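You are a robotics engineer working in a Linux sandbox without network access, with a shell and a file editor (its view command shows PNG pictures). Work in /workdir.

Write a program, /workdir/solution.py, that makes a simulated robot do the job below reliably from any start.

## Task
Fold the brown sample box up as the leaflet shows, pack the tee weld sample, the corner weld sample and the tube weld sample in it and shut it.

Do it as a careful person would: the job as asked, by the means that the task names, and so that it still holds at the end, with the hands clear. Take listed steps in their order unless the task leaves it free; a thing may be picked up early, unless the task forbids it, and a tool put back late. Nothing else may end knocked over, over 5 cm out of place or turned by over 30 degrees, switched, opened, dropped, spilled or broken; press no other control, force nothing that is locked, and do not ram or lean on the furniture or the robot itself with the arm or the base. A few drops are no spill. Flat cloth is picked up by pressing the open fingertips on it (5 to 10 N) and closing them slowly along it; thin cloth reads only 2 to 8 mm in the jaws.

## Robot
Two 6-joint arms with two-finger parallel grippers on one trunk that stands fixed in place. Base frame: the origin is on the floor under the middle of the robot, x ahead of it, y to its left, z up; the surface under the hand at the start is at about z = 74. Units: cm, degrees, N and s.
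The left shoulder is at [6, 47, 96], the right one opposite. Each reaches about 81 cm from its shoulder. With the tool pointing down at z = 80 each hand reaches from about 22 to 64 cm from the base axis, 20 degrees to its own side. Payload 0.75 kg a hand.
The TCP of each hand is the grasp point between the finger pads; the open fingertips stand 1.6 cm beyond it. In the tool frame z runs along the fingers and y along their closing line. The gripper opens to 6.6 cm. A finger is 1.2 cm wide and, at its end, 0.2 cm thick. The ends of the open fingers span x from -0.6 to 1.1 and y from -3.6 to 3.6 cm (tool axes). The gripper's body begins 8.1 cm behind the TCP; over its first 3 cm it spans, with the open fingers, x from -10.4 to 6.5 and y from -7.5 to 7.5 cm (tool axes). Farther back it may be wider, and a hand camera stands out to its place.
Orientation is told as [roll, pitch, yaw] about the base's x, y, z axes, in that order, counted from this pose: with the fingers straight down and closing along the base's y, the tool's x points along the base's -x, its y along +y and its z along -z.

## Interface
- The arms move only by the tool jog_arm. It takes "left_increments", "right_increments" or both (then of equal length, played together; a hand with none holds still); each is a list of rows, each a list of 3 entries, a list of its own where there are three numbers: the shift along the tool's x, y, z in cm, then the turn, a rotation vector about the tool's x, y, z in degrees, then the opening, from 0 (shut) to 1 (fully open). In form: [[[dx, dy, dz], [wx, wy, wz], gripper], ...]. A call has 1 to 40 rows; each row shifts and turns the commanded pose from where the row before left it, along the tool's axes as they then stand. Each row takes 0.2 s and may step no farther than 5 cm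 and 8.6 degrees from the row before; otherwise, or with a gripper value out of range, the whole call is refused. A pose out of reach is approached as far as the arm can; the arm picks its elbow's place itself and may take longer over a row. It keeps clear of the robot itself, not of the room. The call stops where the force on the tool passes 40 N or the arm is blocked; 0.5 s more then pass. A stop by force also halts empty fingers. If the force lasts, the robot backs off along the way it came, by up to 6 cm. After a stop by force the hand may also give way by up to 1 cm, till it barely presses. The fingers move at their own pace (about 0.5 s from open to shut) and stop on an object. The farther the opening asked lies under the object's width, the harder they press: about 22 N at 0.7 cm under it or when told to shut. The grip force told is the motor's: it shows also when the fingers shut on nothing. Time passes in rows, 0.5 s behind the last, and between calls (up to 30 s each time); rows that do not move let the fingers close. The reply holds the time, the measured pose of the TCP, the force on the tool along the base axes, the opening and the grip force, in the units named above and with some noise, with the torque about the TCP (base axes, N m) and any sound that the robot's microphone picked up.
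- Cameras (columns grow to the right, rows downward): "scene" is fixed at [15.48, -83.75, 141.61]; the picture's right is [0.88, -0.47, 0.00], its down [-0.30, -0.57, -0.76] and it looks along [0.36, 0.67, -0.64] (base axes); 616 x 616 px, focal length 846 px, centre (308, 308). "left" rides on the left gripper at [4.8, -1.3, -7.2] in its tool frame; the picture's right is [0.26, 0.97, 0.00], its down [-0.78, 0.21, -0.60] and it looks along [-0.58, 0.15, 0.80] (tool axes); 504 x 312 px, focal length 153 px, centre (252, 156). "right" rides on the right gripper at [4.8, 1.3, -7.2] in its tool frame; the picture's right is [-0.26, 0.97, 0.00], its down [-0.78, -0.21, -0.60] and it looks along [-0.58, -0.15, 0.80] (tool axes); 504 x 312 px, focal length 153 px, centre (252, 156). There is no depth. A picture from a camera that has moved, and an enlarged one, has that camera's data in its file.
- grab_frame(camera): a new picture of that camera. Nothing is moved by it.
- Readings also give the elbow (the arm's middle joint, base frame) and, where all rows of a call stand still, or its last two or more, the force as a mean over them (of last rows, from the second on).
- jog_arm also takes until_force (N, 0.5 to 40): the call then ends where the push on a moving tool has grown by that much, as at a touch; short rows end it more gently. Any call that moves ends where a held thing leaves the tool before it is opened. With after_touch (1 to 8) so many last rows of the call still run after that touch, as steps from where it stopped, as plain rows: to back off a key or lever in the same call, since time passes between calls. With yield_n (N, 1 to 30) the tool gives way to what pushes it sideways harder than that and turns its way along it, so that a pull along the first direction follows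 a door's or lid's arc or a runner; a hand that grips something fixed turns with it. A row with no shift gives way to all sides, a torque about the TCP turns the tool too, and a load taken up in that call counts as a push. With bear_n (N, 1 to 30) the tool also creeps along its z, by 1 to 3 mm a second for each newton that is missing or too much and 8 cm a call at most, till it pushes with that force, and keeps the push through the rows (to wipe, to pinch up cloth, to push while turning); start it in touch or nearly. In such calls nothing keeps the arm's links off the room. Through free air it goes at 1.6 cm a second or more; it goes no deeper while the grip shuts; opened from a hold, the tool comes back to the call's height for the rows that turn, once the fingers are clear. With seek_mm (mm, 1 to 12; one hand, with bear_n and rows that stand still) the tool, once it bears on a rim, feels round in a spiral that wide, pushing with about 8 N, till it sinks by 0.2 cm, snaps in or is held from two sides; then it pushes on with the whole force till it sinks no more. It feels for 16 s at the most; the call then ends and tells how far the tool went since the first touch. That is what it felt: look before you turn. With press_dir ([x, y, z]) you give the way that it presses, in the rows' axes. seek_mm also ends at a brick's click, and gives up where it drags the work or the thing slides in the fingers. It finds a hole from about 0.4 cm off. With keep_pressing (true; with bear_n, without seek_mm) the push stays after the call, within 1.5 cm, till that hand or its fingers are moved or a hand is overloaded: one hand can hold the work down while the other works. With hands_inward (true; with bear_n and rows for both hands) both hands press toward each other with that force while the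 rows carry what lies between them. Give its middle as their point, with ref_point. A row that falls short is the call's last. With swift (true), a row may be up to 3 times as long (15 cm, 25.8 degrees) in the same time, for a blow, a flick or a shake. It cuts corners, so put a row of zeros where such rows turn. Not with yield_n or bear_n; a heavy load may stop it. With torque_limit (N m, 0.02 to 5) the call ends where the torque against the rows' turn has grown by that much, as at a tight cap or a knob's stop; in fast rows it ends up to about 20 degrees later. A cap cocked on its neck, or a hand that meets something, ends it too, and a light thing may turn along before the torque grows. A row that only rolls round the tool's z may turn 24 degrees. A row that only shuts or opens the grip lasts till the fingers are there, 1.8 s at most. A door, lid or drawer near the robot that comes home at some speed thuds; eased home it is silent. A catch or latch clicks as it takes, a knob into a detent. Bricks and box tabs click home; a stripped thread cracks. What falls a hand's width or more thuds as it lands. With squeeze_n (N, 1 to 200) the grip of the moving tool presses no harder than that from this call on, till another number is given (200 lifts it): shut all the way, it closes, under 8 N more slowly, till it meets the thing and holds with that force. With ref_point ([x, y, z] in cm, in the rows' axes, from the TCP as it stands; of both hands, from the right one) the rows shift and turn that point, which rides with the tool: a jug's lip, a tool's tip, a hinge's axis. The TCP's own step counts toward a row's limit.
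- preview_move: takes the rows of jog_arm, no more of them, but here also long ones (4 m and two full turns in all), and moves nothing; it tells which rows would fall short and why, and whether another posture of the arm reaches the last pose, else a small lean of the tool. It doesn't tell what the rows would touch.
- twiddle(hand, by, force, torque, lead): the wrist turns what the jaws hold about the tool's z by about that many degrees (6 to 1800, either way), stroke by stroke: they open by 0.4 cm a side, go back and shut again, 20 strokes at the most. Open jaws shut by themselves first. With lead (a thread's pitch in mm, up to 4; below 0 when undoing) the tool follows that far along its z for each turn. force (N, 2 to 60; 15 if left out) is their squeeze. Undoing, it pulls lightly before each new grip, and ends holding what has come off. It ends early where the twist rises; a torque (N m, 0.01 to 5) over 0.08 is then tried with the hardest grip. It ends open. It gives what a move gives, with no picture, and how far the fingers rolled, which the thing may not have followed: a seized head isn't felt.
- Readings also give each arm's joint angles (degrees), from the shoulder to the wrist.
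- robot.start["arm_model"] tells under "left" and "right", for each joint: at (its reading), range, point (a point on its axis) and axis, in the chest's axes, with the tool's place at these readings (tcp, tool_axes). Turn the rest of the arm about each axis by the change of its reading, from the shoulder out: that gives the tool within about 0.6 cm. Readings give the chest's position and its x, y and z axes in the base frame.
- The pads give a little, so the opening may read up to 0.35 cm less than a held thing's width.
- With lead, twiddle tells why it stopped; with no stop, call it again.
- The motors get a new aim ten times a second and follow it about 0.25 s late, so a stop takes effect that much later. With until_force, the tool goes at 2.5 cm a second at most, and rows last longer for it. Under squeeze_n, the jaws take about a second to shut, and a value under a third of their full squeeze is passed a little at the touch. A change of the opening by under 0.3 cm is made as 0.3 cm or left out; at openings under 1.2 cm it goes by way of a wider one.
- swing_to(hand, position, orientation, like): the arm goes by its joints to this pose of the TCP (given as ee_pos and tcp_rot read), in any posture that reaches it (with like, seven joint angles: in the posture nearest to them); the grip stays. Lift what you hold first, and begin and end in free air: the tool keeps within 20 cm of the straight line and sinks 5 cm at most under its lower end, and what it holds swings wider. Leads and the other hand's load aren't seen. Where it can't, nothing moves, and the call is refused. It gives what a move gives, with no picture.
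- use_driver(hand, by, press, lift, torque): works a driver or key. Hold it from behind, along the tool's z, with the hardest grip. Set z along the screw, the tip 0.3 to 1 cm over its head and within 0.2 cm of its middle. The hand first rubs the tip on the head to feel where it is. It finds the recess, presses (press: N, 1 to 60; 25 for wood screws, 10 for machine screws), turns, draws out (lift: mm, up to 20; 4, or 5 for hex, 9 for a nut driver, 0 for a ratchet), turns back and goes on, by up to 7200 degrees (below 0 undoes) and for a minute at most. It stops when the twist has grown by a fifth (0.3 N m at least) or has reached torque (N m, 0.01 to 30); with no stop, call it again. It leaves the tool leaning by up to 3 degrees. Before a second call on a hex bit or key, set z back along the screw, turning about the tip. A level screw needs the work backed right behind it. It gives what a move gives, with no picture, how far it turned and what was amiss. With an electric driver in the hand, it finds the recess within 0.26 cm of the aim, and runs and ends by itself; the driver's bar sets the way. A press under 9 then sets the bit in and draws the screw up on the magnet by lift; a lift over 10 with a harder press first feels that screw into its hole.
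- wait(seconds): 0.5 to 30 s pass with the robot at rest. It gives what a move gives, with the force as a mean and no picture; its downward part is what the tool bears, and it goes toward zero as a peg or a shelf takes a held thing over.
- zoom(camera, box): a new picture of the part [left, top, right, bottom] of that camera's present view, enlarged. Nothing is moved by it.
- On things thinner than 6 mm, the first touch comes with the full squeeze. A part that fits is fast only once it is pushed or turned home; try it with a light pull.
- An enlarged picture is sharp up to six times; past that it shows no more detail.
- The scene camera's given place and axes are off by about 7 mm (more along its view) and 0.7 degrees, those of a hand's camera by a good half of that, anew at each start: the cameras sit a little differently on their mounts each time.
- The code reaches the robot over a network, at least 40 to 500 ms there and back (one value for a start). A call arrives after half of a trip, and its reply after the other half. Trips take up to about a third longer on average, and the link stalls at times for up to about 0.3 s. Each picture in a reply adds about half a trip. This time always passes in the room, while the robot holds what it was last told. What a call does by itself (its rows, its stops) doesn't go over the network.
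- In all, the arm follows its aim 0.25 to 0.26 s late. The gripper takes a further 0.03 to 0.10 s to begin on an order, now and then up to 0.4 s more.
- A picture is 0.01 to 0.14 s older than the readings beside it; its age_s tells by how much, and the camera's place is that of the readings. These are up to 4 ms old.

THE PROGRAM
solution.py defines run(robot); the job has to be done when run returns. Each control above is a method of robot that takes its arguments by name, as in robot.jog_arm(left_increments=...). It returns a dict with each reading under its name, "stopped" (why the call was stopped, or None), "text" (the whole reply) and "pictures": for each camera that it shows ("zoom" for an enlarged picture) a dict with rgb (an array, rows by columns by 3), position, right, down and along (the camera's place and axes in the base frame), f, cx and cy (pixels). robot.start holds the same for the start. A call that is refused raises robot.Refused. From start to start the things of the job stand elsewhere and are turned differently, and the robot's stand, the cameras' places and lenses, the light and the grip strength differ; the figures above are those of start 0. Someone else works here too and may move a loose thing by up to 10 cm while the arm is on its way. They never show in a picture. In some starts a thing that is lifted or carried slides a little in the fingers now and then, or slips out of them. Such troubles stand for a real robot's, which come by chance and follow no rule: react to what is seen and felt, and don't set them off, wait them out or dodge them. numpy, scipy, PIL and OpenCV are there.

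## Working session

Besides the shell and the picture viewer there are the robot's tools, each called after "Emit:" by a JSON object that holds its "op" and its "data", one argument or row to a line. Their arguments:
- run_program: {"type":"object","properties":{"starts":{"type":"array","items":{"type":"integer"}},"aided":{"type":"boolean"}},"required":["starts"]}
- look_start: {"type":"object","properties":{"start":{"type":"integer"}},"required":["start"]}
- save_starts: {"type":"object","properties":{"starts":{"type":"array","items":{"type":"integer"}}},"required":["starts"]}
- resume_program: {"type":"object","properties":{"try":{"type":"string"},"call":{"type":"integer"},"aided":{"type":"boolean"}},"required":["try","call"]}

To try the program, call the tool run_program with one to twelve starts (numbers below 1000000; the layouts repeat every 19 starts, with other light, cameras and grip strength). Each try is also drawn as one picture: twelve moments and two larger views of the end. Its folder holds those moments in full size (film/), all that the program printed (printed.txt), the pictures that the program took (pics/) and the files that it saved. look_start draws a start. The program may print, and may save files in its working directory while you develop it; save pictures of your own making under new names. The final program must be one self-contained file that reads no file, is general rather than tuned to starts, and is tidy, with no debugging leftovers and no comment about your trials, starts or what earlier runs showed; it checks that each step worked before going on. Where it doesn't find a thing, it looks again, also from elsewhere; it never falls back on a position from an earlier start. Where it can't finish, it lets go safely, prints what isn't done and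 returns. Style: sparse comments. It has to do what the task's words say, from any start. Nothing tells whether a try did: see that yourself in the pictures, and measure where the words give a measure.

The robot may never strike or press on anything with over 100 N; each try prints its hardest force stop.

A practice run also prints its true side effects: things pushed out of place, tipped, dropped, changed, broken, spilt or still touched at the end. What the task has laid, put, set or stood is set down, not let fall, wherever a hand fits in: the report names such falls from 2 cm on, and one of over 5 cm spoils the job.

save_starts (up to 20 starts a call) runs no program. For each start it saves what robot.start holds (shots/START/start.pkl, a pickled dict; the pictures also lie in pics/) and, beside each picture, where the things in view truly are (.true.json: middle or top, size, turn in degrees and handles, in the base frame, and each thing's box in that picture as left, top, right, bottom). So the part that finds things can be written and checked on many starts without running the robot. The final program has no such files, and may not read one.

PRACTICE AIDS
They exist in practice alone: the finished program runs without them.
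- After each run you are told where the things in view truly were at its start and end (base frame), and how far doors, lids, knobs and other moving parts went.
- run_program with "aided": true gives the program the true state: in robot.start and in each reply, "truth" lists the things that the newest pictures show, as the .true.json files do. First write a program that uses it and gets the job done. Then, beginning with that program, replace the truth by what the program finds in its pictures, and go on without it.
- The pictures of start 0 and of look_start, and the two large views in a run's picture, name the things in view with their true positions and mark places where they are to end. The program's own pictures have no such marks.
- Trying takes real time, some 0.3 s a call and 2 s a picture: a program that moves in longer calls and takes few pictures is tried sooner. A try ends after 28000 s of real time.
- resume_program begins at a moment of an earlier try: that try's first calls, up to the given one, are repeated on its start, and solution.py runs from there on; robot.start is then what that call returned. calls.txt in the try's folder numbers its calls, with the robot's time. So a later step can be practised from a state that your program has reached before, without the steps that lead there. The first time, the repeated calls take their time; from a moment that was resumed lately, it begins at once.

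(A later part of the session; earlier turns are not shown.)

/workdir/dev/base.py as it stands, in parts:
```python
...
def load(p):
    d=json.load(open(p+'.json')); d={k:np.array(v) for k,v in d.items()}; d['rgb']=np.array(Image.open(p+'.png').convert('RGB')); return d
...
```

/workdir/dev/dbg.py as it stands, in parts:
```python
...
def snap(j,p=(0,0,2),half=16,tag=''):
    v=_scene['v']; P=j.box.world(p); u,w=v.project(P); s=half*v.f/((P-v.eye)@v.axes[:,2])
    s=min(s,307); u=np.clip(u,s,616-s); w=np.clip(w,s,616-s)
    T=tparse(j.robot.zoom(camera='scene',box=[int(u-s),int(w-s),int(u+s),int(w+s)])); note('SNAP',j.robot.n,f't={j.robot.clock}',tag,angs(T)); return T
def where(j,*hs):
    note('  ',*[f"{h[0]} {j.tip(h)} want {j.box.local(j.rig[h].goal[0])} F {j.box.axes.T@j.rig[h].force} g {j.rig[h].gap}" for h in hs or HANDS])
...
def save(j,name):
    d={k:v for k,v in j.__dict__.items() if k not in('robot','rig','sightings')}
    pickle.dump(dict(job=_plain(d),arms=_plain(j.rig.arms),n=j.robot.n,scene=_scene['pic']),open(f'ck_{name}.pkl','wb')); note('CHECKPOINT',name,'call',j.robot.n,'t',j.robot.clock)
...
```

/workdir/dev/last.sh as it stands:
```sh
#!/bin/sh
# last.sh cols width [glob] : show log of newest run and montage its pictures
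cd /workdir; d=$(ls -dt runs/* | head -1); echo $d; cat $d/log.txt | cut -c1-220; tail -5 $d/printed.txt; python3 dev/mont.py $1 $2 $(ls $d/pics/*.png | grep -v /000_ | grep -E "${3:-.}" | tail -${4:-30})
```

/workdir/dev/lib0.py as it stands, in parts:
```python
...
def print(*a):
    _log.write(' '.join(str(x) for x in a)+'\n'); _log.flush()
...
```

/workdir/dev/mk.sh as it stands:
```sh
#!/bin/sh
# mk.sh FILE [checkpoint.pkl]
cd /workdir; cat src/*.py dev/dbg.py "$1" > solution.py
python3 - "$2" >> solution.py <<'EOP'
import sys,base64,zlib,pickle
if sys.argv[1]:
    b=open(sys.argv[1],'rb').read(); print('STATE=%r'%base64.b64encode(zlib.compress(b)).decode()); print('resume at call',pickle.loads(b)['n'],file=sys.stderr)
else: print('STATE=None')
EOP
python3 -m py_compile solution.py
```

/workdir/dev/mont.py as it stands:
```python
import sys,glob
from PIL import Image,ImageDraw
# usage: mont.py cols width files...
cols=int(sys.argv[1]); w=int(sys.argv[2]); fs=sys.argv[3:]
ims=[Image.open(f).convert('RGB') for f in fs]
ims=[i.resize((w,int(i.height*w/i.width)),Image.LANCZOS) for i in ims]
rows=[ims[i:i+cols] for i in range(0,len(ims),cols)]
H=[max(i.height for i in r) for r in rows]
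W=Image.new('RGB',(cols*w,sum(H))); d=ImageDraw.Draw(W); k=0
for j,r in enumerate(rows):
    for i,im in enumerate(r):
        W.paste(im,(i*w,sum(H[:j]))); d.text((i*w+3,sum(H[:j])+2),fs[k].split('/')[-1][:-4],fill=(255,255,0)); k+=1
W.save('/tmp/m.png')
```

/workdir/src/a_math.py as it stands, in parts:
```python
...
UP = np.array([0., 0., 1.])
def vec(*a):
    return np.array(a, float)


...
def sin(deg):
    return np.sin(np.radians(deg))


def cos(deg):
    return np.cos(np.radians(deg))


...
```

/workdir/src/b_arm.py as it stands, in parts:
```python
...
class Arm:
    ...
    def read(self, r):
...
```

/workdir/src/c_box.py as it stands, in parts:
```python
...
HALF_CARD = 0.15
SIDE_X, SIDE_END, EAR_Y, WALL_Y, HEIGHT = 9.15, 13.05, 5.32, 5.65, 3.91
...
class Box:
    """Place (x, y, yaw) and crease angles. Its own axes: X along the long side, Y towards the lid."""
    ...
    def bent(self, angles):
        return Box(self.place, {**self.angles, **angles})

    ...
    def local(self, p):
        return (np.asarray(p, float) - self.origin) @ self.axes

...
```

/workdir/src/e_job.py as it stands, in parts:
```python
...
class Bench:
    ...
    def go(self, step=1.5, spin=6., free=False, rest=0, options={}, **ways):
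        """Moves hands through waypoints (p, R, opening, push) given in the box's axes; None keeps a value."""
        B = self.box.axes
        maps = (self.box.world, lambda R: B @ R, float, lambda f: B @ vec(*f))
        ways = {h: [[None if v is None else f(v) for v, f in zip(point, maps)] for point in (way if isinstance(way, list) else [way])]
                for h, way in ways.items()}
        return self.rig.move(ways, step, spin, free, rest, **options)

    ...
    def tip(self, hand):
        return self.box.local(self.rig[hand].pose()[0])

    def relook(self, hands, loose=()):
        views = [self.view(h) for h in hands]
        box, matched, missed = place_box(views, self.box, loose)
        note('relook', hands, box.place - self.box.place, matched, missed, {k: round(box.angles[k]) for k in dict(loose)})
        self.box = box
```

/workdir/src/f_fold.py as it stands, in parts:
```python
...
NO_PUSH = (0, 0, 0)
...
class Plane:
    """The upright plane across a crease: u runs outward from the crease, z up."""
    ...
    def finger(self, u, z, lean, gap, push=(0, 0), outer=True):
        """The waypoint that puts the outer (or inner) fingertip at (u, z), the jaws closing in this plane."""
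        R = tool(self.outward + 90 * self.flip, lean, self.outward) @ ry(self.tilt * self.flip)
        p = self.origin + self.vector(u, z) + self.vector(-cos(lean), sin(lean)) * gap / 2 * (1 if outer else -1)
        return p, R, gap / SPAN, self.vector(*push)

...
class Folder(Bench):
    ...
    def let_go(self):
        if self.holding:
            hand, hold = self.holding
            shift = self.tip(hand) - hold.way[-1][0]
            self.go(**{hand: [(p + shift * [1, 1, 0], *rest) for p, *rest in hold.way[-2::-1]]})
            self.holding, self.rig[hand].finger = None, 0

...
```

Emit:
{"op": "resume_program", "data": {
  "try": "035_start8",
  "call": 137,
  "aided": true
}}

```text
start 8: the program ran to its end; ended at 260 s after 40 calls; force stops 0; side effects: lab box is still touched; lab box inner is still touched; lab box left side is still touched; picture: runs/039_start8/film.png
truly, at the start (base frame, cm): brown sample box middle [36.2, -3.8, 74.1], turned -35.0 degrees; tee weld sample middle [39.6, 24.8, 75.0], turned -35.0 degrees; brown sample box inside top [36.3, -3.6, 74.3], turned -35.0 degrees; corner weld sample middle [23.7, 20.0, 75.0], turned 99.0 degrees; tube weld sample middle [62.7, -18.0, 75.0], turned 59.0 degrees; brown sample box right front ear middle [40.7, -16.5, 74.1], turned to -0.0 degrees (shut 90.0, open 0.0); brown sample box right side middle [45.2, -10.2, 74.1], turned to 0.0 degrees (shut 90.0, open 0.0); brown sample box wall top middle [30.4, -11.8, 74.1], turned to -0.0 degrees (shut 90.0, open 0.0); brown sample box front wall middle [31.7, -10.0, 74.1], turned to -0.0 degrees (shut 90.0, open 0.0); brown sample box inner wall middle [29.1, -13.7, 74.1], turned to -0.0 degrees (shut 90.0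, open 0.0); brown sample box right back ear middle [49.6, -4.0, 74.1], turned to 0.0 degrees (shut 90.0, open 0.0); brown sample box left lid wing middle [36.6, 14.3, 74.1], turned to 0.0 degrees (shut 90.0, open 0.0); brown sample box left back ear middle [31.5, 8.8, 74.1], turned to 0.0 degrees (shut 90.0, open 0.0); brown sample box back wall middle [40.6, 2.5, 74.1], turned to -0.0 degrees (shut 90.0, open 0.0); brown sample box left front ear middle [22.6, -3.7, 74.1], turned to -0.0 degrees (shut 90.0, open 0.0); brown sample box left side middle [27.1, 2.7, 74.1], turned to 0.0 degrees (shut 90.0, open 0.0)
truly, at the end (base frame, cm): brown sample box middle [41.3, 0.5, 74.1], turned -32.0 degrees; tee weld sample middle [39.6, 25.2, 75.0], turned -32.0 degrees; brown sample box inside top [41.3, 0.6, 74.3], turned -32.0 degrees; corner weld sample middle [23.7, 20.0, 75.0], turned 99.0 degrees; tube weld sample middle [62.7, -18.0, 75.0], turned 59.0 degrees; brown sample box left side middle [33.5, 5.3, 76.1], turned to 90.8 degrees (shut 90.0, open 0.0); brown sample box left back ear middle [38.5, 9.3, 76.0], turned to 70.4 degrees (shut 90.0, open 0.0); brown sample box inner wall middle [38.6, -3.8, 79.8], turned to 5.5 degrees (shut 90.0, open 0.0); brown sample box wall top middle [37.8, -5.1, 78.2], turned to 55.8 degrees (shut 90.0, open 0.0); brown sample box front wall middle [38.0, -4.8, 76.0], turned to 73.5 degrees (shut 90.0, open 0.0); brown sample box right front ear middle [44.5, -8.1, 76.6], turned to 84.1 degrees (shut 90.0, open 0.0); brown sample box left front ear middle [32.7, -0.5, 76.1], turned to 88.7 degrees (shut 90.0, open 0.0); brown sample box back wall middle [45.3, 6.9, 74.1], turned to 0.3 degrees (shut 90.0, open 0.0);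 brown sample box right side middle [49.4, -4.7, 76.0], turned to 75.0 degrees (shut 90.0, open 0.0); brown sample box left lid wing middle [40.7, 18.5, 74.2], turned to 0.1 degrees (shut 90.0, open 0.0); brown sample box right back ear middle [50.9, 1.5, 76.6], turned to 73.2 degrees (shut 90.0, open 0.0)
truly, parts that move: brown sample box right front ear turns from 90 (shut) to 0 (open) degrees: -0 at the start, -0 to 124.4 on the way, 84.1 at the end; brown sample box right side turns from 90 (shut) to 0 (open) degrees: 0 at the start, 0 to 92.1 on the way, 75 at the end; brown sample box wall top turns from 90 (shut) to 0 (open) degrees: -0 at the start, -1 to 82 on the way, 55.8 at the end; brown sample box front wall turns from 90 (shut) to 0 (open) degrees: -0 at the start, -0 to 92.1 on the way, 73.5 at the end; brown sample box inner wall turns from 90 (shut) to 0 (open) degrees: -0 at the start, -0.6 to 16.2 on the way, 5.5 at the end; brown sample box right back ear turns from 90 (shut) to 0 (open) degrees: 0 at the start, 0 to 73.3 on the way, 73.2 at the end; brown sample box left lid wing turns from 90 (shut) to 0 (open) degrees: 0 at the start, 0 to 0.1 on the way, 0.1 at the end; brown sample box left back ear turns from 90 (shut) to 0 (open) degrees: 0 at the start, 0 to 70.5 on the way, 70.4 at the end
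```

```bash
cd /workdir && dev/last.sh 4 380 zoom
```

```text
runs/039_start8
share right 10 margin 1.14 hold [-8.25  1.    0.83] [0.05 0.5  0.86] [ 0.03 -0.87  0.5 ]
relook ('left', 'right') [-0.05 -0.05  0.82] 173 46 {}
down [ 8.68 -0.05] [-1.    1.   -0.85  1.   -1.   -1.  ] [ -1.54 -14.16  12.7 ]
edge [ 8.13 -0.06] [ 1.  1. -1.  1. -1. -1.] [ -1.63 -18.93  15.6 ]
lifted [5.6  5.24] soft [-0.09  0.21  0.09]
ls=87 rs=74 lfe=78 rfe=65 lbe=70 fw=29 wt=14 iw=12 box=[40.9, 0.4, 74.1] yaw -33.0 tilt 0
SNAP 150 t=228.1 low ls=90 rs=74 lfe=77 rfe=65 lbe=70 fw=7 wt=-1 iw=-1 box=[41.0, 0.4, 74.1] yaw -33.0 tilt 0
   l [-7.76  1.58  0.52] want [-7.1   1.    0.77] F [-8.96 -0.76 27.4 ] g 4.37 r [  1.95 -11.05   0.44] want [  2.   -11.04   0.57] F [ -2.3  -10.86   3.8 ] g 6.59
SNAP 152 t=231.5 lift ls=88 rs=74 lfe=78 rfe=65 lbe=70 fw=23 wt=11 iw=10 box=[41.0, 0.4, 74.1] yaw -32.0 tilt 0
   l [-7.71  1.64  0.52] want [-7.1   1.    0.77] F [-8.23 -0.42 27.4 ] g 4.4 r [ 2.11 -8.61  4.28] want [ 2.   -8.03  4.74] F [ -0.76 -22.4    6.1 ] g 6.59
SNAP 154 t=235.1 peak ls=89 rs=66 lfe=89 rfe=92 lbe=70 rbe=73 fw=88 wt=24 iw=6 box=[41.1, 0.4, 74.1] yaw -32.0 tilt 0
   l [-7.66  1.69  0.51] want [-7.1   1.    0.77] F [-8.57 -0.63 28.3 ] g 4.4 r [ 2.16 -0.99  6.5 ] want [ 2.   -1.38  6.36] F [ -0.38 -18.27   4.1 ] g 6.59
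relook ('left', 'right') [ 0.09  0.48 -0.59] 138 68 {'front': 46, 'top': 7, 'inner': 5}
SNAP 158 t=238.0 rest ls=90 lfe=86 rfe=66 lbe=70 rbe=73 fw=42 wt=14 iw=2 box=[41.1, 0.4, 74.1] yaw -32.0 tilt 0
CHECKPOINT raised call 158 t 238.0
share right 17 margin 1.14 hold [-8.25  1.    0.83] [0.05 0.5  0.86] [ 0.03 -0.87  0.5 ]
relook ['right'] [ 0.13 -0.26 -0.53] 120 0 {}
SNAP 163 t=248.5 5 ls=90 rs=65 lfe=89 rfe=85 lbe=70 fw=81 wt=17 iw=2 box=[41.2, 0.4, 74.1] yaw -32.0 tilt 0
   l [-7.67  1.25  0.5 ] want [-7.17  0.56  0.77] F [-7.54 -1.81 28.  ] g 4.37 r [ 2.05 -7.35  5.76] want [ 2.   -7.55  5.81] F [ -0.45 -10.67   4.1 ] g 4.1
SNAP 165 t=251.1 8 ls=90 rs=72 lfe=111 rfe=114 lbe=70 rbe=73 fw=92 wt=56 iw=11 box=[41.2, 0.4, 74.1] yaw -32.0 tilt 0
   l [-7.66  1.27  0.5 ] want [-7.17  0.56  0.77] F [-5.8  -0.44 27.  ] g 4.4 r [ 2.02 -4.63  4.01] want [ 2.   -4.55  4.07] F [ -1.82 -14.79   9.6 ] g 4.08
SNAP 167 t=253.4 10 ls=90 rs=87 lfe=116 rfe=123 lbe=70 rbe=73 fw=92 wt=79 iw=11 box=[41.2, 0.4, 74.1] yaw -32.0 tilt 0
   l [-7.63  1.29  0.49] want [-7.17  0.56  0.77] F [-6.69 -0.54 26.9 ] g 4.4 r [ 2.07 -3.91  3.64] want [ 2.   -4.28  2.86] F [ -1.93 -17.37  14.3 ] g 3.16
SNAP 169 t=255.1 12 ls=90 rs=92 lfe=113 rfe=124 lbe=70 rbe=73 fw=92 wt=82 iw=16 box=[41.2, 0.5, 74.1] yaw -32.0 tilt 0
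   l [-7.64  1.34  0.52] want [-7.17  0.56  0.77] F [-5.47 -2.97 27.3 ] g 4.37 r [ 2.07 -3.78  3.71] want [ 2.   -4.75  2.03] F [ -1.65 -19.09  19.3 ] g 2.73
SNAP 171 t=256.3 14 ls=90 rs=92 lfe=113 rfe=124 lbe=70 rbe=73 fw=92 wt=82 iw=16 box=[41.2, 0.5, 74.1] yaw -32.0 tilt 0
   l [-7.63  1.33  0.53] want [-7.17  0.56  0.77] F [-5.62 -1.63 26.6 ] g 4.37 r [ 2.05 -3.76  3.79] want [ 2.   -5.21  1.76] F [ -1.68 -14.1   17.  ] g 2.67
SNAP 173 t=257.9 pinch ls=90 rs=92 lfe=113 rfe=123 lbe=70 rbe=73 fw=92 wt=82 iw=16 box=[41.2, 0.5, 74.1] yaw -32.0 tilt 0
   l [-7.63  1.33  0.53] want [-7.17  0.56  0.77] F [-5.61 -0.55 27.2 ] g 4.37 r [ 2.06 -3.77  3.78] want [ 2.   -5.21  1.76] F [ 1.75  5.2  17.6 ] g 2.67
relook ('left', 'right') [-0.18  0.37  0.58] 115 13 {'front': 76}
SNAP 177 t=259.7 rest ls=91 rs=75 lfe=89 rfe=84 lbe=70 rbe=73 fw=74 wt=56 iw=6 box=[41.3, 0.5, 74.1] yaw -32.0 tilt 0
CHECKPOINT rolled call 177 t 259.7
```

View /tmp/m.png

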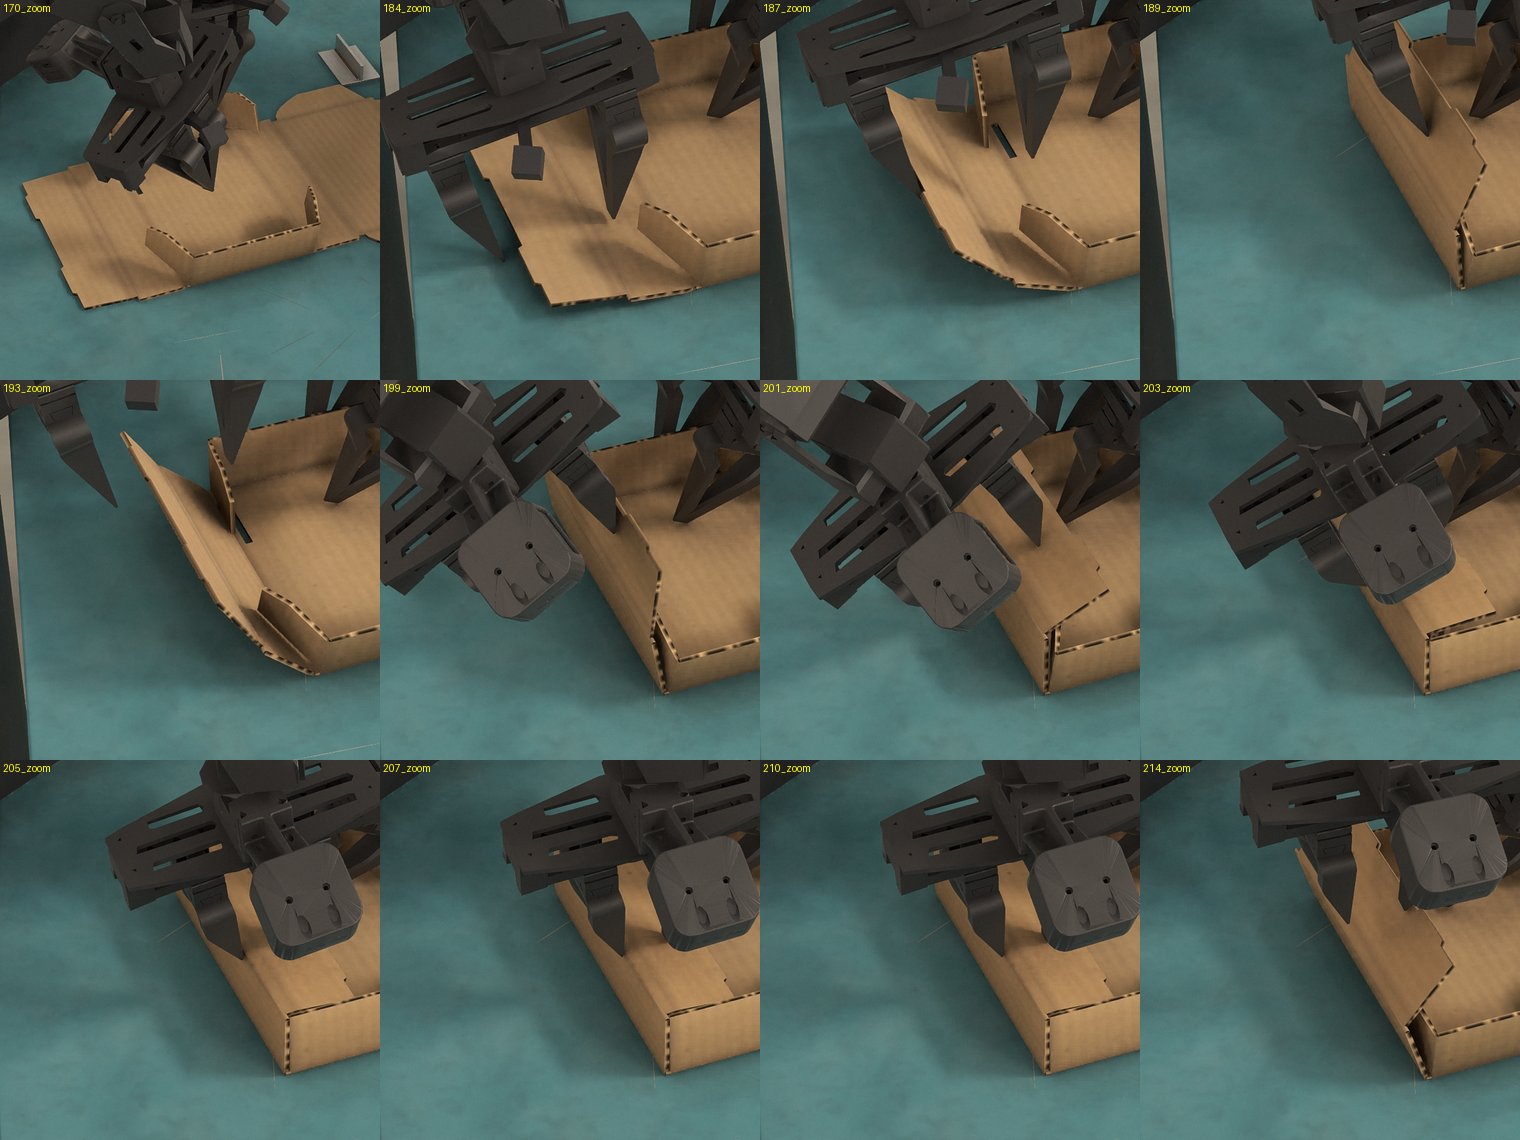

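```bash
cd /workdir && cat > dev/f3.py <<'E'
def cage(plane, front, top, inner, lean, slack, push, d=2.1):
    along = lambda a: vec(cos(a), sin(a))
    a = front + top + inner
    u, z = vec(0, HALF_CARD) + HEIGHT * along(front) + 0.68 * along(front + top) + d * along(a) + HALF_CARD * along(a - 90)
    gap = ((HALF_CARD - u * sin(front) + (z - HALF_CARD) * cos(front)) / sin(front + lean)) + slack
    return plane.finger(u, z, lean, gap, push, outer=False)
@guard
def run(j):
    hand='right'; plane=Plane((2,-WALL_Y),-90,-1,0)
    planes = [Plane((x, -WALL_Y), -90, flip, tilt) for x in (-2, 2) for flip in (1, -1) for tilt in (0, 10, -10, 20, -20)]
    plane=planes[17]
    way=[cage(plane,*k) for k in ((74,50,6,25,1.2,(0,0)),(74,60,6,25,0.8,(0,0)),(78,75,10,25,0.5,(0,-1.5)),(82,86,10,22,0.2,(0,-3)),(82,88,12,20,0,(0,-4)),
        (88,86,14,20,0,(-2,-4)),(91,86,25,18,0,(-2,-4)),(91,88,45,12,0,(-2,-3)),(91,90,70,5,0,(-2,-1)),(91,90,90,0,-0.2,(-2,0)))]
    j.go(**{hand:[(way[0][0]+UP*2,*way[0][1:]),way[0]]},free=True)
    for a,b in ((1,3),(3,5),(5,6),(6,7),(7,8),(8,9),(9,10)):
        j.go(**{hand:way[a:b]},step=.4,spin=4)
        snap(j,(0,-6,3),11,b); where(j,hand)
    j.go(**{hand: (None, None, 0, (0,2,0))}, rest=3)
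    snap(j, (0, -6, 3), 11, 'pinch'); where(j)
    j.go(**{hand: [(None, None, 0.5,NO_PUSH), (way[-1][0] + UP * 6,)]})
    j.let_go()
    snap(j, (0, -6, 3), 11, 'rest'); save(j,'rolled')
E
dev/mk.sh dev/f3.py runs/039_start8/ck_rolled.pkl
```

```text
resume at call 177
```

Emit:
{"op": "resume_program", "data": {
  "try": "039_start8",
  "call": 177,
  "aided": true
}}

```text
start 8: the program ran to its end; ended at 272 s after 15 calls; force stops 0; side effects: lab box is still touched; lab box front is still touched; lab box roll is still touched; lab box inner is still touched; lab box left side is still touched; picture: runs/040_start8/film.png
truly, at the start (base frame, cm): brown sample box middle [36.2, -3.8, 74.1], turned -35.0 degrees; tee weld sample middle [39.6, 24.8, 75.0], turned -35.0 degrees; brown sample box inside top [36.3, -3.6, 74.3], turned -35.0 degrees; corner weld sample middle [23.7, 20.0, 75.0], turned 99.0 degrees; tube weld sample middle [62.7, -18.0, 75.0], turned 59.0 degrees; brown sample box right front ear middle [40.7, -16.5, 74.1], turned to -0.0 degrees (shut 90.0, open 0.0); brown sample box right side middle [45.2, -10.2, 74.1], turned to 0.0 degrees (shut 90.0, open 0.0); brown sample box wall top middle [30.4, -11.8, 74.1], turned to -0.0 degrees (shut 90.0, open 0.0); brown sample box front wall middle [31.7, -10.0, 74.1], turned to -0.0 degrees (shut 90.0, open 0.0); brown sample box inner wall middle [29.1, -13.7, 74.1], turned to -0.0 degrees (shut 90.0, open 0.0); brown sample box right back ear middle [49.6, -4.0, 74.1], turned to 0.0 degrees (shut 90.0, open 0.0); brown sample box left lid wing middle [36.6, 14.3, 74.1], turned to 0.0 degrees (shut 90.0, open 0.0); brown sample box left back ear middle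 [31.5, 8.8, 74.1], turned to 0.0 degrees (shut 90.0, open 0.0); brown sample box back wall middle [40.6, 2.5, 74.1], turned to -0.0 degrees (shut 90.0, open 0.0); brown sample box left front ear middle [22.6, -3.7, 74.1], turned to -0.0 degrees (shut 90.0, open 0.0); brown sample box left side middle [27.1, 2.7, 74.1], turned to 0.0 degrees (shut 90.0, open 0.0)
truly, at the end (base frame, cm): brown sample box middle [41.6, 0.7, 74.1], turned -31.0 degrees; tee weld sample middle [39.6, 25.4, 75.0], turned -30.0 degrees; brown sample box inside top [41.7, 0.8, 74.3], turned -31.0 degrees; corner weld sample middle [23.7, 20.0, 75.0], turned 99.0 degrees; tube weld sample middle [62.7, -18.0, 75.0], turned 59.0 degrees; brown sample box inner wall middle [38.9, -3.7, 80.6], turned to -4.8 degrees (shut 90.0, open 0.0); brown sample box wall top middle [38.7, -4.0, 78.4], turned to 12.9 degrees (shut 90.0, open 0.0); brown sample box left side middle [33.8, 5.4, 76.1], turned to 90.1 degrees (shut 90.0, open 0.0); brown sample box left back ear middle [38.7, 9.5, 76.1], turned to 70.4 degrees (shut 90.0, open 0.0); brown sample box front wall middle [38.7, -4.1, 76.1], turned to 90.6 degrees (shut 90.0, open 0.0); brown sample box right front ear middle [45.3, -7.7, 76.8], turned to 92.9 degrees (shut 90.0, open 0.0); brown sample box left front ear middle [33.1, -0.4, 76.1], turned to 90.0 degrees (shut 90.0, open 0.0); brown sample box back wall middle [45.5, 7.2, 74.2], turned to 0.2 degrees (shut 90.0, open 0.0); brown sample box right side middle [50.0, -4.4, 76.0], turned to 69.7 degrees (shut 90.0, open 0.0); brown sample box right back ear middle [51.4, 1.7, 76.7], turned to 73.2 degrees (shut 90.0, open 0.0); brown sample box left lid wing middle [40.7, 18.7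, 74.2], turned to 0.1 degrees (shut 90.0, open 0.0)
truly, parts that move: brown sample box right front ear turns from 90 (shut) to 0 (open) degrees: -0 at the start, -0 to 124.4 on the way, 92.9 at the end; brown sample box right side turns from 90 (shut) to 0 (open) degrees: 0 at the start, 0 to 92.1 on the way, 69.7 at the end; brown sample box wall top turns from 90 (shut) to 0 (open) degrees: -0 at the start, -1 to 82 on the way, 12.9 at the end; brown sample box front wall turns from 90 (shut) to 0 (open) degrees: -0 at the start, -0 to 92.1 on the way, 90.6 at the end; brown sample box inner wall turns from 90 (shut) to 0 (open) degrees: -0 at the start, -4.8 to 16.2 on the way, -4.8 at the end; brown sample box right back ear turns from 90 (shut) to 0 (open) degrees: 0 at the start, 0 to 73.3 on the way, 73.2 at the end; brown sample box left lid wing turns from 90 (shut) to 0 (open) degrees: 0 at the start, 0 to 0.1 on the way, 0.1 at the end; brown sample box left back ear turns from 90 (shut) to 0 (open) degrees: 0 at the start, 0 to 70.5 on the way, 70.4 at the end
```

```bash
cd /workdir && dev/last.sh 4 380 zoom 9
```

```text
runs/040_start8
SNAP 180 t=264.1 3 ls=91 rs=72 lfe=88 rfe=77 lbe=70 rbe=73 fw=59 wt=46 iw=4 box=[41.3, 0.5, 74.1] yaw -32.0 tilt 0
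   r [ 2.16 -5.79  4.2 ] want [ 2.   -5.46  4.31] F [ -2.69 -16.06   8.  ] g 3.59
SNAP 182 t=265.6 5 ls=91 rs=70 lfe=89 rfe=85 lbe=70 rbe=73 fw=79 wt=32 iw=2 box=[41.3, 0.5, 74.1] yaw -32.0 tilt 0
   r [ 2.15 -4.76  4.45] want [ 2.   -4.82  3.71] F [ -2.11 -14.74  16.3 ] g 3.0
SNAP 184 t=266.9 6 ls=91 rs=70 lfe=96 rfe=95 lbe=70 rbe=73 fw=91 wt=21 box=[41.3, 0.5, 74.1] yaw -32.0 tilt 0
   r [ 2.19 -3.96  4.56] want [ 2.   -4.45  3.46] F [ -2.09 -17.57  18.7 ] g 3.02
SNAP 186 t=268.1 7 ls=90 rs=70 lfe=113 rfe=97 lbe=70 rbe=73 fw=92 wt=23 box=[41.3, 0.5, 74.1] yaw -32.0 tilt 0
   r [ 2.19 -3.82  4.5 ] want [ 2.   -4.33  2.98] F [ -2.81 -21.83  23.1 ] g 3.05
SNAP 188 t=269.3 8 ls=90 rs=70 lfe=116 rfe=97 lbe=70 rbe=73 fw=92 wt=22 box=[41.4, 0.5, 74.1] yaw -32.0 tilt 0
   r [ 2.26 -3.93  4.3 ] want [ 2.   -4.53  2.46] F [ -1.5  -24.08  24.2 ] g 2.62
SNAP 190 t=270.5 9 ls=90 rs=70 lfe=119 rfe=96 lbe=70 rbe=73 fw=92 wt=18 iw=-1 box=[41.4, 0.6, 74.1] yaw -32.0 tilt 0
   r [ 2.32 -4.17  4.07] want [ 2.   -4.92  2.04] F [ -0.49 -23.43  22.9 ] g 1.78
stopped: stopped in row 2 (right hand): the held thing left the tool; the commanded pose is now the measured one
TROUBLE a hand was stopped
SNAP 192 t=272.2  ls=90 rs=70 lfe=90 rfe=94 lbe=70 rbe=73 fw=91 wt=16 iw=-4 box=[41.5, 0.7, 74.1] yaw -31.0 tilt 0
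   l [-7.17  1.43  0.56] want [-7.17  1.43  0.56] F [-2.25  1.3   3.9 ] g 4.4 r [ 2.34 -4.56  4.05] want [ 2.34 -4.56  4.05] F [ 2.64 12.23  3.5 ] g 1.27
```

View /tmp/m.png

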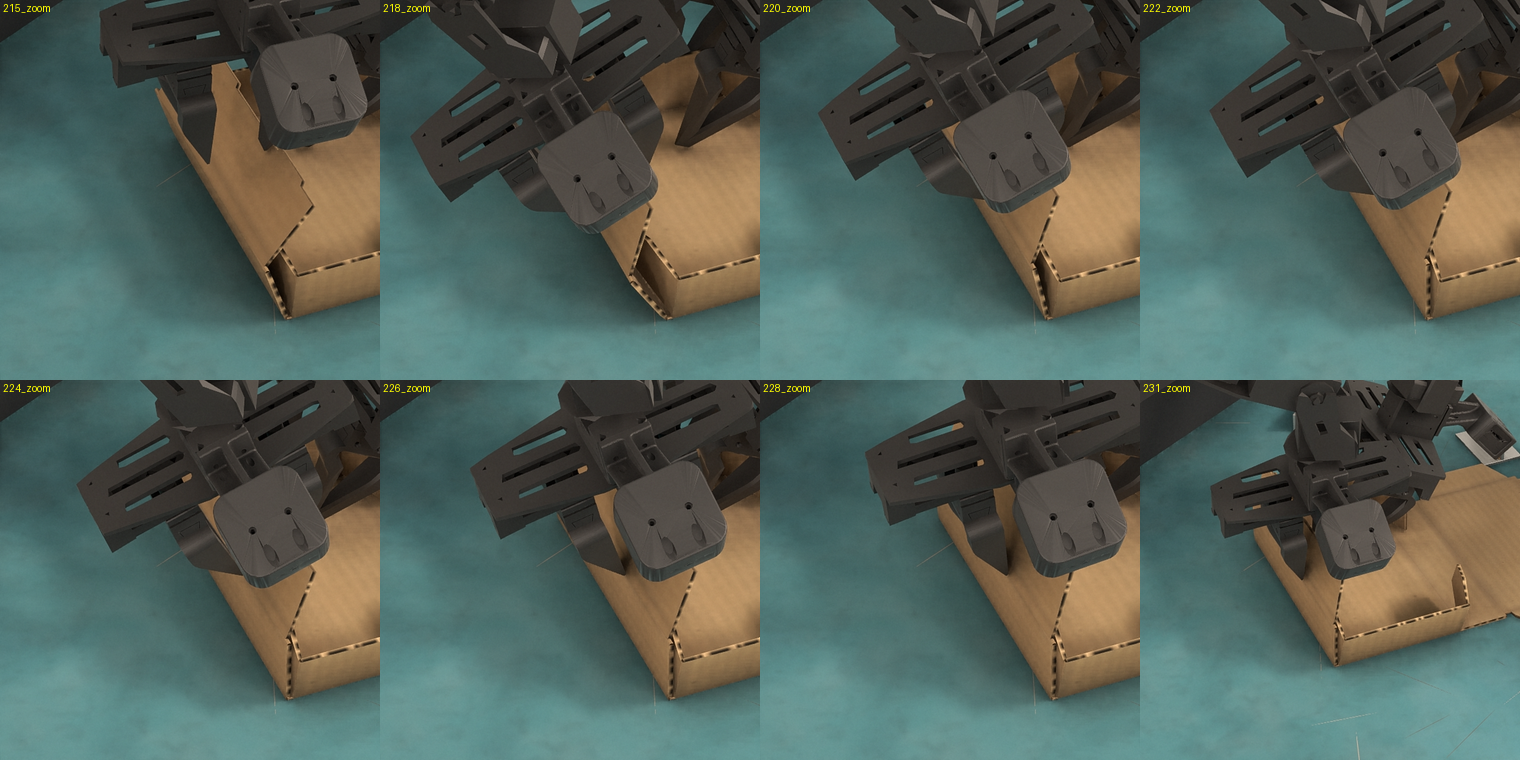

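```bash
cd /workdir && tail -17 runs/040_start8/calls.txt | cut -c1-260; ls runs/040_start8/film; python3 - <<'E'
exec(open('/workdir/dev/lib.py').read())
d=pickle.load(open('runs/039_start8/ck_rolled.pkl','rb'))
print(d['job']['box'][2]['place']); a=d['arms']['right'][2]; B=Box(d['job']['box'][2]['place']); print(B.local(a['goal'][0]), a['gap'], a['sag'], a['offset'])
E
```

```text
176 260.0 s grab_frame
177 260.4 s zoom
178 262.5 s jog_arm
179 264.1 s jog_arm
180 264.2 s zoom
181 265.6 s jog_arm
182 265.8 s zoom
183 266.9 s jog_arm
184 267.0 s zoom
185 268.1 s jog_arm
186 268.2 s zoom
187 269.3 s jog_arm
188 269.4 s zoom
189 270.5 s jog_arm
190 270.6 s zoom
191 272.2 s jog_arm
192 272.3 s zoom
00_207s.png
01_219s.png
02_219s.png
03_231s.png
04_231s.png
05_244s.png
06_244s.png
07_258s.png
08_258s.png
09_272s.png
10_272s.png
11_272s.png
[ 40.79  -0.14 -32.5 ]
[ 2.29 -5.44  7.76] 3.24 [ 0.01  0.05  0.07  0.17 -0.12  0.08] [-0.03  0.11  0.09 -1.72  1.46 -2.05]
```

View /workdir/runs/040_start8/film.png

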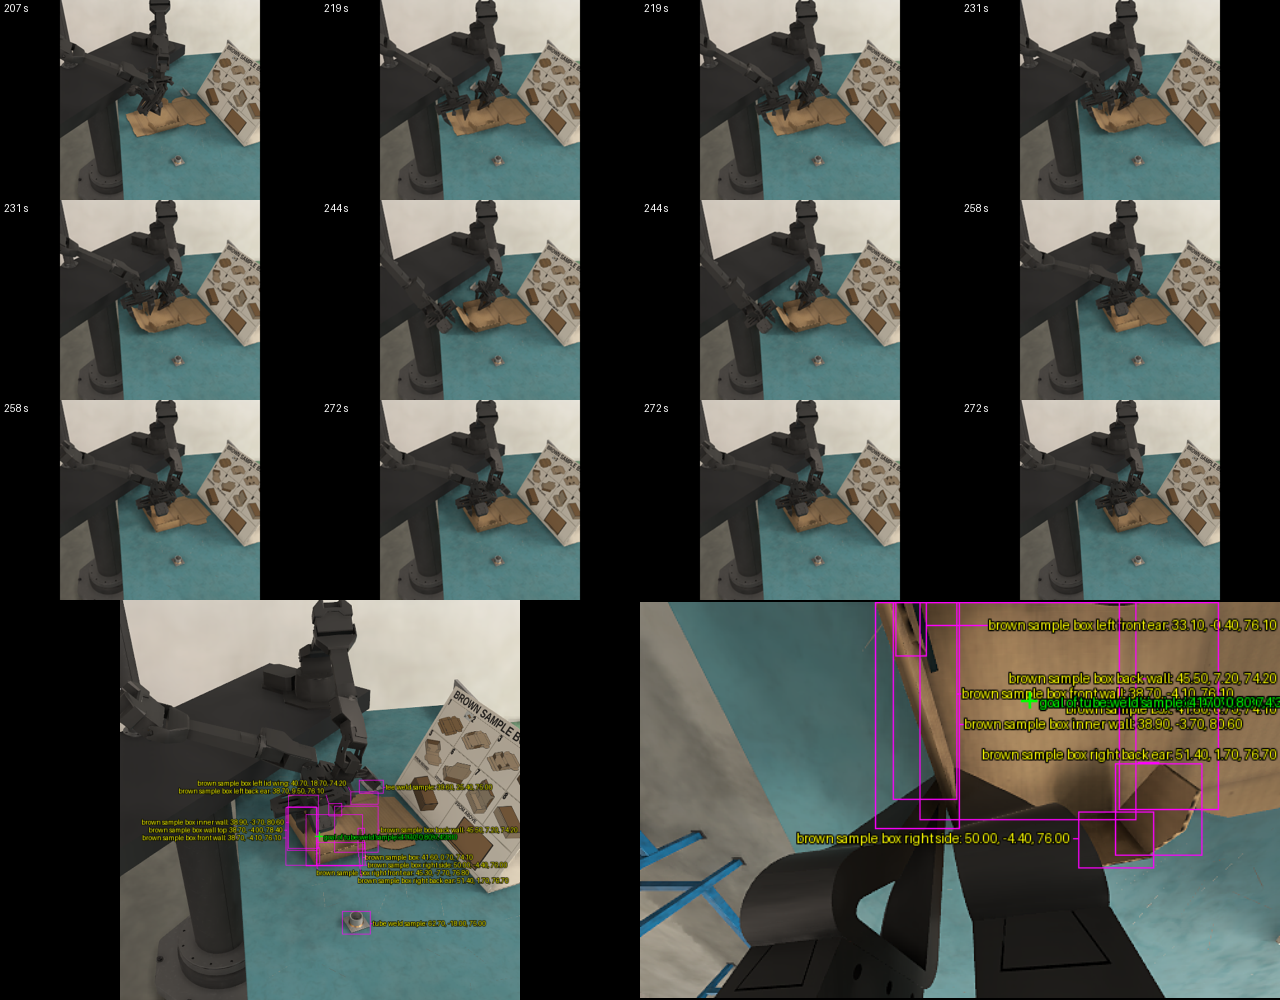

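```bash
cd /workdir && python3 - <<'E'
s=open('dev/f3.py').read()
a=s.index("    way=[cage"); b=s.index("    for a,b in")
s=s[:a]+'''    where(j); p=j.tip(hand)
    j.go(**{hand:[(p+vec(0,-2,2),None,0.2),(p+vec(0,-7,3),)]})
    T=snap(j,(0,-6,3),11,'free'); f,t,i=[T[k]['now'] for k in ('front wall','wall top','inner wall')]
    j.box=j.box.bent({'front':f,'top':t,'inner':i}); j.relook([hand])
    way=[cage(plane,*k) for k in ((f-8,t,i,30,1.2,(0,0)),((f+78)/2,t+5,i,28,0.8,(0,0)),(78,70,10,25,0.5,(0,-1.5)),(82,86,10,22,0.2,(0,-3)),(82,88,12,20,0,(0,-4)),
        (88,86,14,20,0,(-2,-4)),(91,86,25,18,0,(-2,-4)),(91,88,45,12,0,(-2,-3)),(91,90,70,5,0,(-2,-1)),(91,90,90,0,-0.2,(-2,0)))]
    j.go(**{hand:[(way[0][0]+vec(0,-1.5,2),*way[0][1:]),way[0]]},free=True)
'''+s[b:].replace("((1,3),(3,5)","((1,2),(2,3),(3,5)")
open('dev/f3.py','w').write(s)
E
dev/mk.sh dev/f3.py runs/039_start8/ck_rolled.pkl
```

```text
resume at call 177
```

Emit:
{"op": "resume_program", "data": {
  "try": "039_start8",
  "call": 177,
  "aided": true
}}

```text
start 8: the program ran to its end; ended at 285 s after 25 calls; force stops 0; side effects: none; picture: runs/041_start8/film.png
truly, at the start (base frame, cm): brown sample box middle [36.2, -3.8, 74.1], turned -35.0 degrees; tee weld sample middle [39.6, 24.8, 75.0], turned -35.0 degrees; brown sample box inside top [36.3, -3.6, 74.3], turned -35.0 degrees; corner weld sample middle [23.7, 20.0, 75.0], turned 99.0 degrees; tube weld sample middle [62.7, -18.0, 75.0], turned 59.0 degrees; brown sample box right front ear middle [40.7, -16.5, 74.1], turned to -0.0 degrees (shut 90.0, open 0.0); brown sample box right side middle [45.2, -10.2, 74.1], turned to 0.0 degrees (shut 90.0, open 0.0); brown sample box wall top middle [30.4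, -11.8, 74.1], turned to -0.0 degrees (shut 90.0, open 0.0); brown sample box front wall middle [31.7, -10.0, 74.1], turned to -0.0 degrees (shut 90.0, open 0.0); brown sample box inner wall middle [29.1, -13.7, 74.1], turned to -0.0 degrees (shut 90.0, open 0.0); brown sample box right back ear middle [49.6, -4.0, 74.1], turned to 0.0 degrees (shut 90.0, open 0.0); brown sample box left lid wing middle [36.6, 14.3, 74.1], turned to 0.0 degrees (shut 90.0, open 0.0); brown sample box left back ear middle [31.5, 8.8, 74.1], turned to 0.0 degrees (shut 90.0, open 0.0); brown sample box back wall middle [40.6, 2.5, 74.1], turned to -0.0 degrees (shut 90.0, open 0.0); brown sample box left front ear middle [22.6, -3.7, 74.1], turned to -0.0 degrees (shut 90.0, open 0.0); brown sample box left side middle [27.1, 2.7, 74.1], turned to 0.0 degrees (shut 90.0, open 0.0)
truly, at the end (base frame, cm): brown sample box middle [41.6, 0.9, 74.1], turned -32.0 degrees; tee weld sample middle [39.6, 25.3, 75.0], turned -32.0 degrees; brown sample box inside top [41.7, 1.0, 74.3], turned -32.0 degrees; corner weld sample middle [23.7, 20.0, 75.0], turned 99.0 degrees; tube weld sample middle [62.7, -18.0, 75.0], turned 59.0 degrees; brown sample box inner wall middle [37.6, -5.5, 79.7], turned to 4.9 degrees (shut 90.0, open 0.0); brown sample box left side middle [33.2, 6.2, 76.0], turned to 66.4 degrees (shut 90.0, open 0.0); brown sample box wall top middle [37.4, -5.9, 77.6], turned to 47.3 degrees (shut 90.0, open 0.0); brown sample box left back ear middle [38.1, 10.3, 76.8], turned to 70.3 degrees (shut 90.0, open 0.0); brown sample box right front ear middle [44.8, -8.1, 76.7], turned to 74.6 degrees (shut 90.0, open 0.0); brown sample box front wall middle [38.0, -4.9, 75.7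], turned to 51.6 degrees (shut 90.0, open 0.0); brown sample box left front ear middle [31.9, 0.1, 76.9], turned to 76.8 degrees (shut 90.0, open 0.0); brown sample box right side middle [49.8, -4.3, 76.0], turned to 73.8 degrees (shut 90.0, open 0.0); brown sample box back wall middle [45.7, 7.3, 74.2], turned to 0.1 degrees (shut 90.0, open 0.0); brown sample box right back ear middle [51.3, 1.8, 76.6], turned to 73.2 degrees (shut 90.0, open 0.0); brown sample box left lid wing middle [41.1, 18.9, 74.2], turned to 0.2 degrees (shut 90.0, open 0.0)
truly, parts that move: brown sample box right front ear turns from 90 (shut) to 0 (open) degrees: -0 at the start, -0 to 122.1 on the way, 74.6 at the end; brown sample box right side turns from 90 (shut) to 0 (open) degrees: 0 at the start, 0 to 92.1 on the way, 73.8 at the end; brown sample box wall top turns from 90 (shut) to 0 (open) degrees: -0 at the start, -0 to 84.7 on the way, 47.3 at the end; brown sample box front wall turns from 90 (shut) to 0 (open) degrees: -0 at the start, -0 to 91.9 on the way, 51.6 at the end; brown sample box inner wall turns from 90 (shut) to 0 (open) degrees: -0 at the start, -0 to 16.1 on the way, 4.9 at the end; brown sample box right back ear turns from 90 (shut) to 0 (open) degrees: 0 at the start, 0 to 73.2 on the way, 73.2 at the end; brown sample box left lid wing turns from 90 (shut) to 0 (open) degrees: 0 at the start, 0 to 0.2 on the way, 0.2 at the end; brown sample box left back ear turns from 90 (shut) to 0 (open) degrees: 0 at the start, 0 to 70.4 on the way, 70.3 at the end
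```

```bash
cd /workdir && dev/last.sh 4 330 zoom 11
```

```text
runs/041_start8
   l [-7.27  1.18  0.53] want [-6.82  0.42  0.77] F [-6.2  -0.51 27.7 ] g 4.35 r [ 2.36 -5.71  6.95] want [ 2.29 -5.44  7.76] F [ 0.44 -1.62 -5.7 ] g 3.24
SNAP 179 t=262.3 free ls=91 lfe=88 rfe=75 lbe=70 rbe=73 fw=52 wt=46 iw=4 box=[41.3, 0.5, 74.1] yaw -32.0 tilt 0
relook ['right'] [ 0.83 -0.39 -0.17] 80 11 {}
SNAP 183 t=267.0 2 ls=91 rs=71 lfe=88 rfe=81 lbe=70 fw=68 wt=47 iw=4 box=[41.3, 0.5, 74.1] yaw -32.0 tilt 0
   r [ 2.02 -7.56  5.23] want [ 2.   -7.43  5.45] F [ -2.44 -12.13   2.  ] g 3.21
SNAP 185 t=269.5 3 ls=91 rs=73 lfe=89 rfe=103 lbe=70 rbe=73 fw=85 wt=63 iw=6 box=[41.3, 0.5, 74.1] yaw -32.0 tilt 0
   r [ 2.01 -5.51  4.52] want [ 2.   -5.54  4.54] F [ -2.53 -11.24   6.4 ] g 3.51
SNAP 187 t=271.2 5 ls=91 rs=82 lfe=90 rfe=120 lbe=70 rbe=73 fw=91 wt=74 iw=8 box=[41.3, 0.5, 74.1] yaw -32.0 tilt 0
   r [ 2.03 -4.59  4.02] want [ 2.   -4.82  3.71] F [ -2.52 -10.88  10.4 ] g 2.97
SNAP 189 t=272.4 6 ls=90 rs=90 lfe=109 rfe=122 lbe=70 rbe=73 fw=92 wt=84 iw=9 box=[41.3, 0.5, 74.1] yaw -32.0 tilt 0
   r [ 2.04 -4.38  3.57] want [ 2.   -4.45  3.46] F [ -2.6  -15.21  10.  ] g 2.92
SNAP 191 t=273.6 7 ls=90 rs=91 lfe=115 rfe=122 lbe=70 rbe=73 fw=92 wt=85 iw=10 box=[41.3, 0.5, 74.1] yaw -32.0 tilt 0
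   r [ 2.04 -4.16  3.52] want [ 2.   -4.33  2.98] F [ -0.94 -16.88  12.8 ] g 2.92
SNAP 193 t=275.3 8 ls=91 rs=92 lfe=115 rfe=122 lbe=70 rbe=73 fw=92 wt=84 iw=13 box=[41.3, 0.5, 74.1] yaw -32.0 tilt 0
   r [ 2.06 -4.08  3.59] want [ 2.   -4.53  2.46] F [ -1.63 -20.05  16.6 ] g 2.78
SNAP 195 t=276.6 9 ls=91 rs=92 lfe=115 rfe=121 lbe=70 rbe=73 fw=92 wt=83 iw=15 box=[41.3, 0.5, 74.1] yaw -32.0 tilt 0
   r [ 2.05 -4.04  3.7 ] want [ 2.   -4.92  2.04] F [ -2.07 -21.41  17.8 ] g 2.67
SNAP 197 t=277.8 10 ls=91 rs=92 lfe=115 rfe=121 lbe=70 rbe=73 fw=92 wt=83 iw=16 box=[41.4, 0.5, 74.1] yaw -32.0 tilt 0
   r [ 2.08 -4.04  3.8 ] want [ 2.   -5.18  1.95] F [ -1.77 -17.06  15.  ] g 2.67
SNAP 199 t=279.4 pinch ls=91 rs=92 lfe=114 rfe=120 lbe=70 rbe=73 fw=92 wt=83 iw=16 box=[41.4, 0.5, 74.1] yaw -32.0 tilt 0
   l [-8.08  1.13  0.51] want [-7.73  0.28  0.77] F [-4.76 -0.91 27.6 ] g 4.35 r [ 2.08 -4.04  3.79] want [ 2.   -5.18  1.95] F [ 0.49 -6.69 18.2 ] g 2.65
SNAP 202 t=284.5 rest ls=66 rs=74 lfe=77 rfe=75 lbe=70 rbe=73 fw=52 wt=47 iw=5 box=[41.6, 0.9, 74.1] yaw -32.0 tilt 0
CHECKPOINT rolled call 202 t 284.5
```

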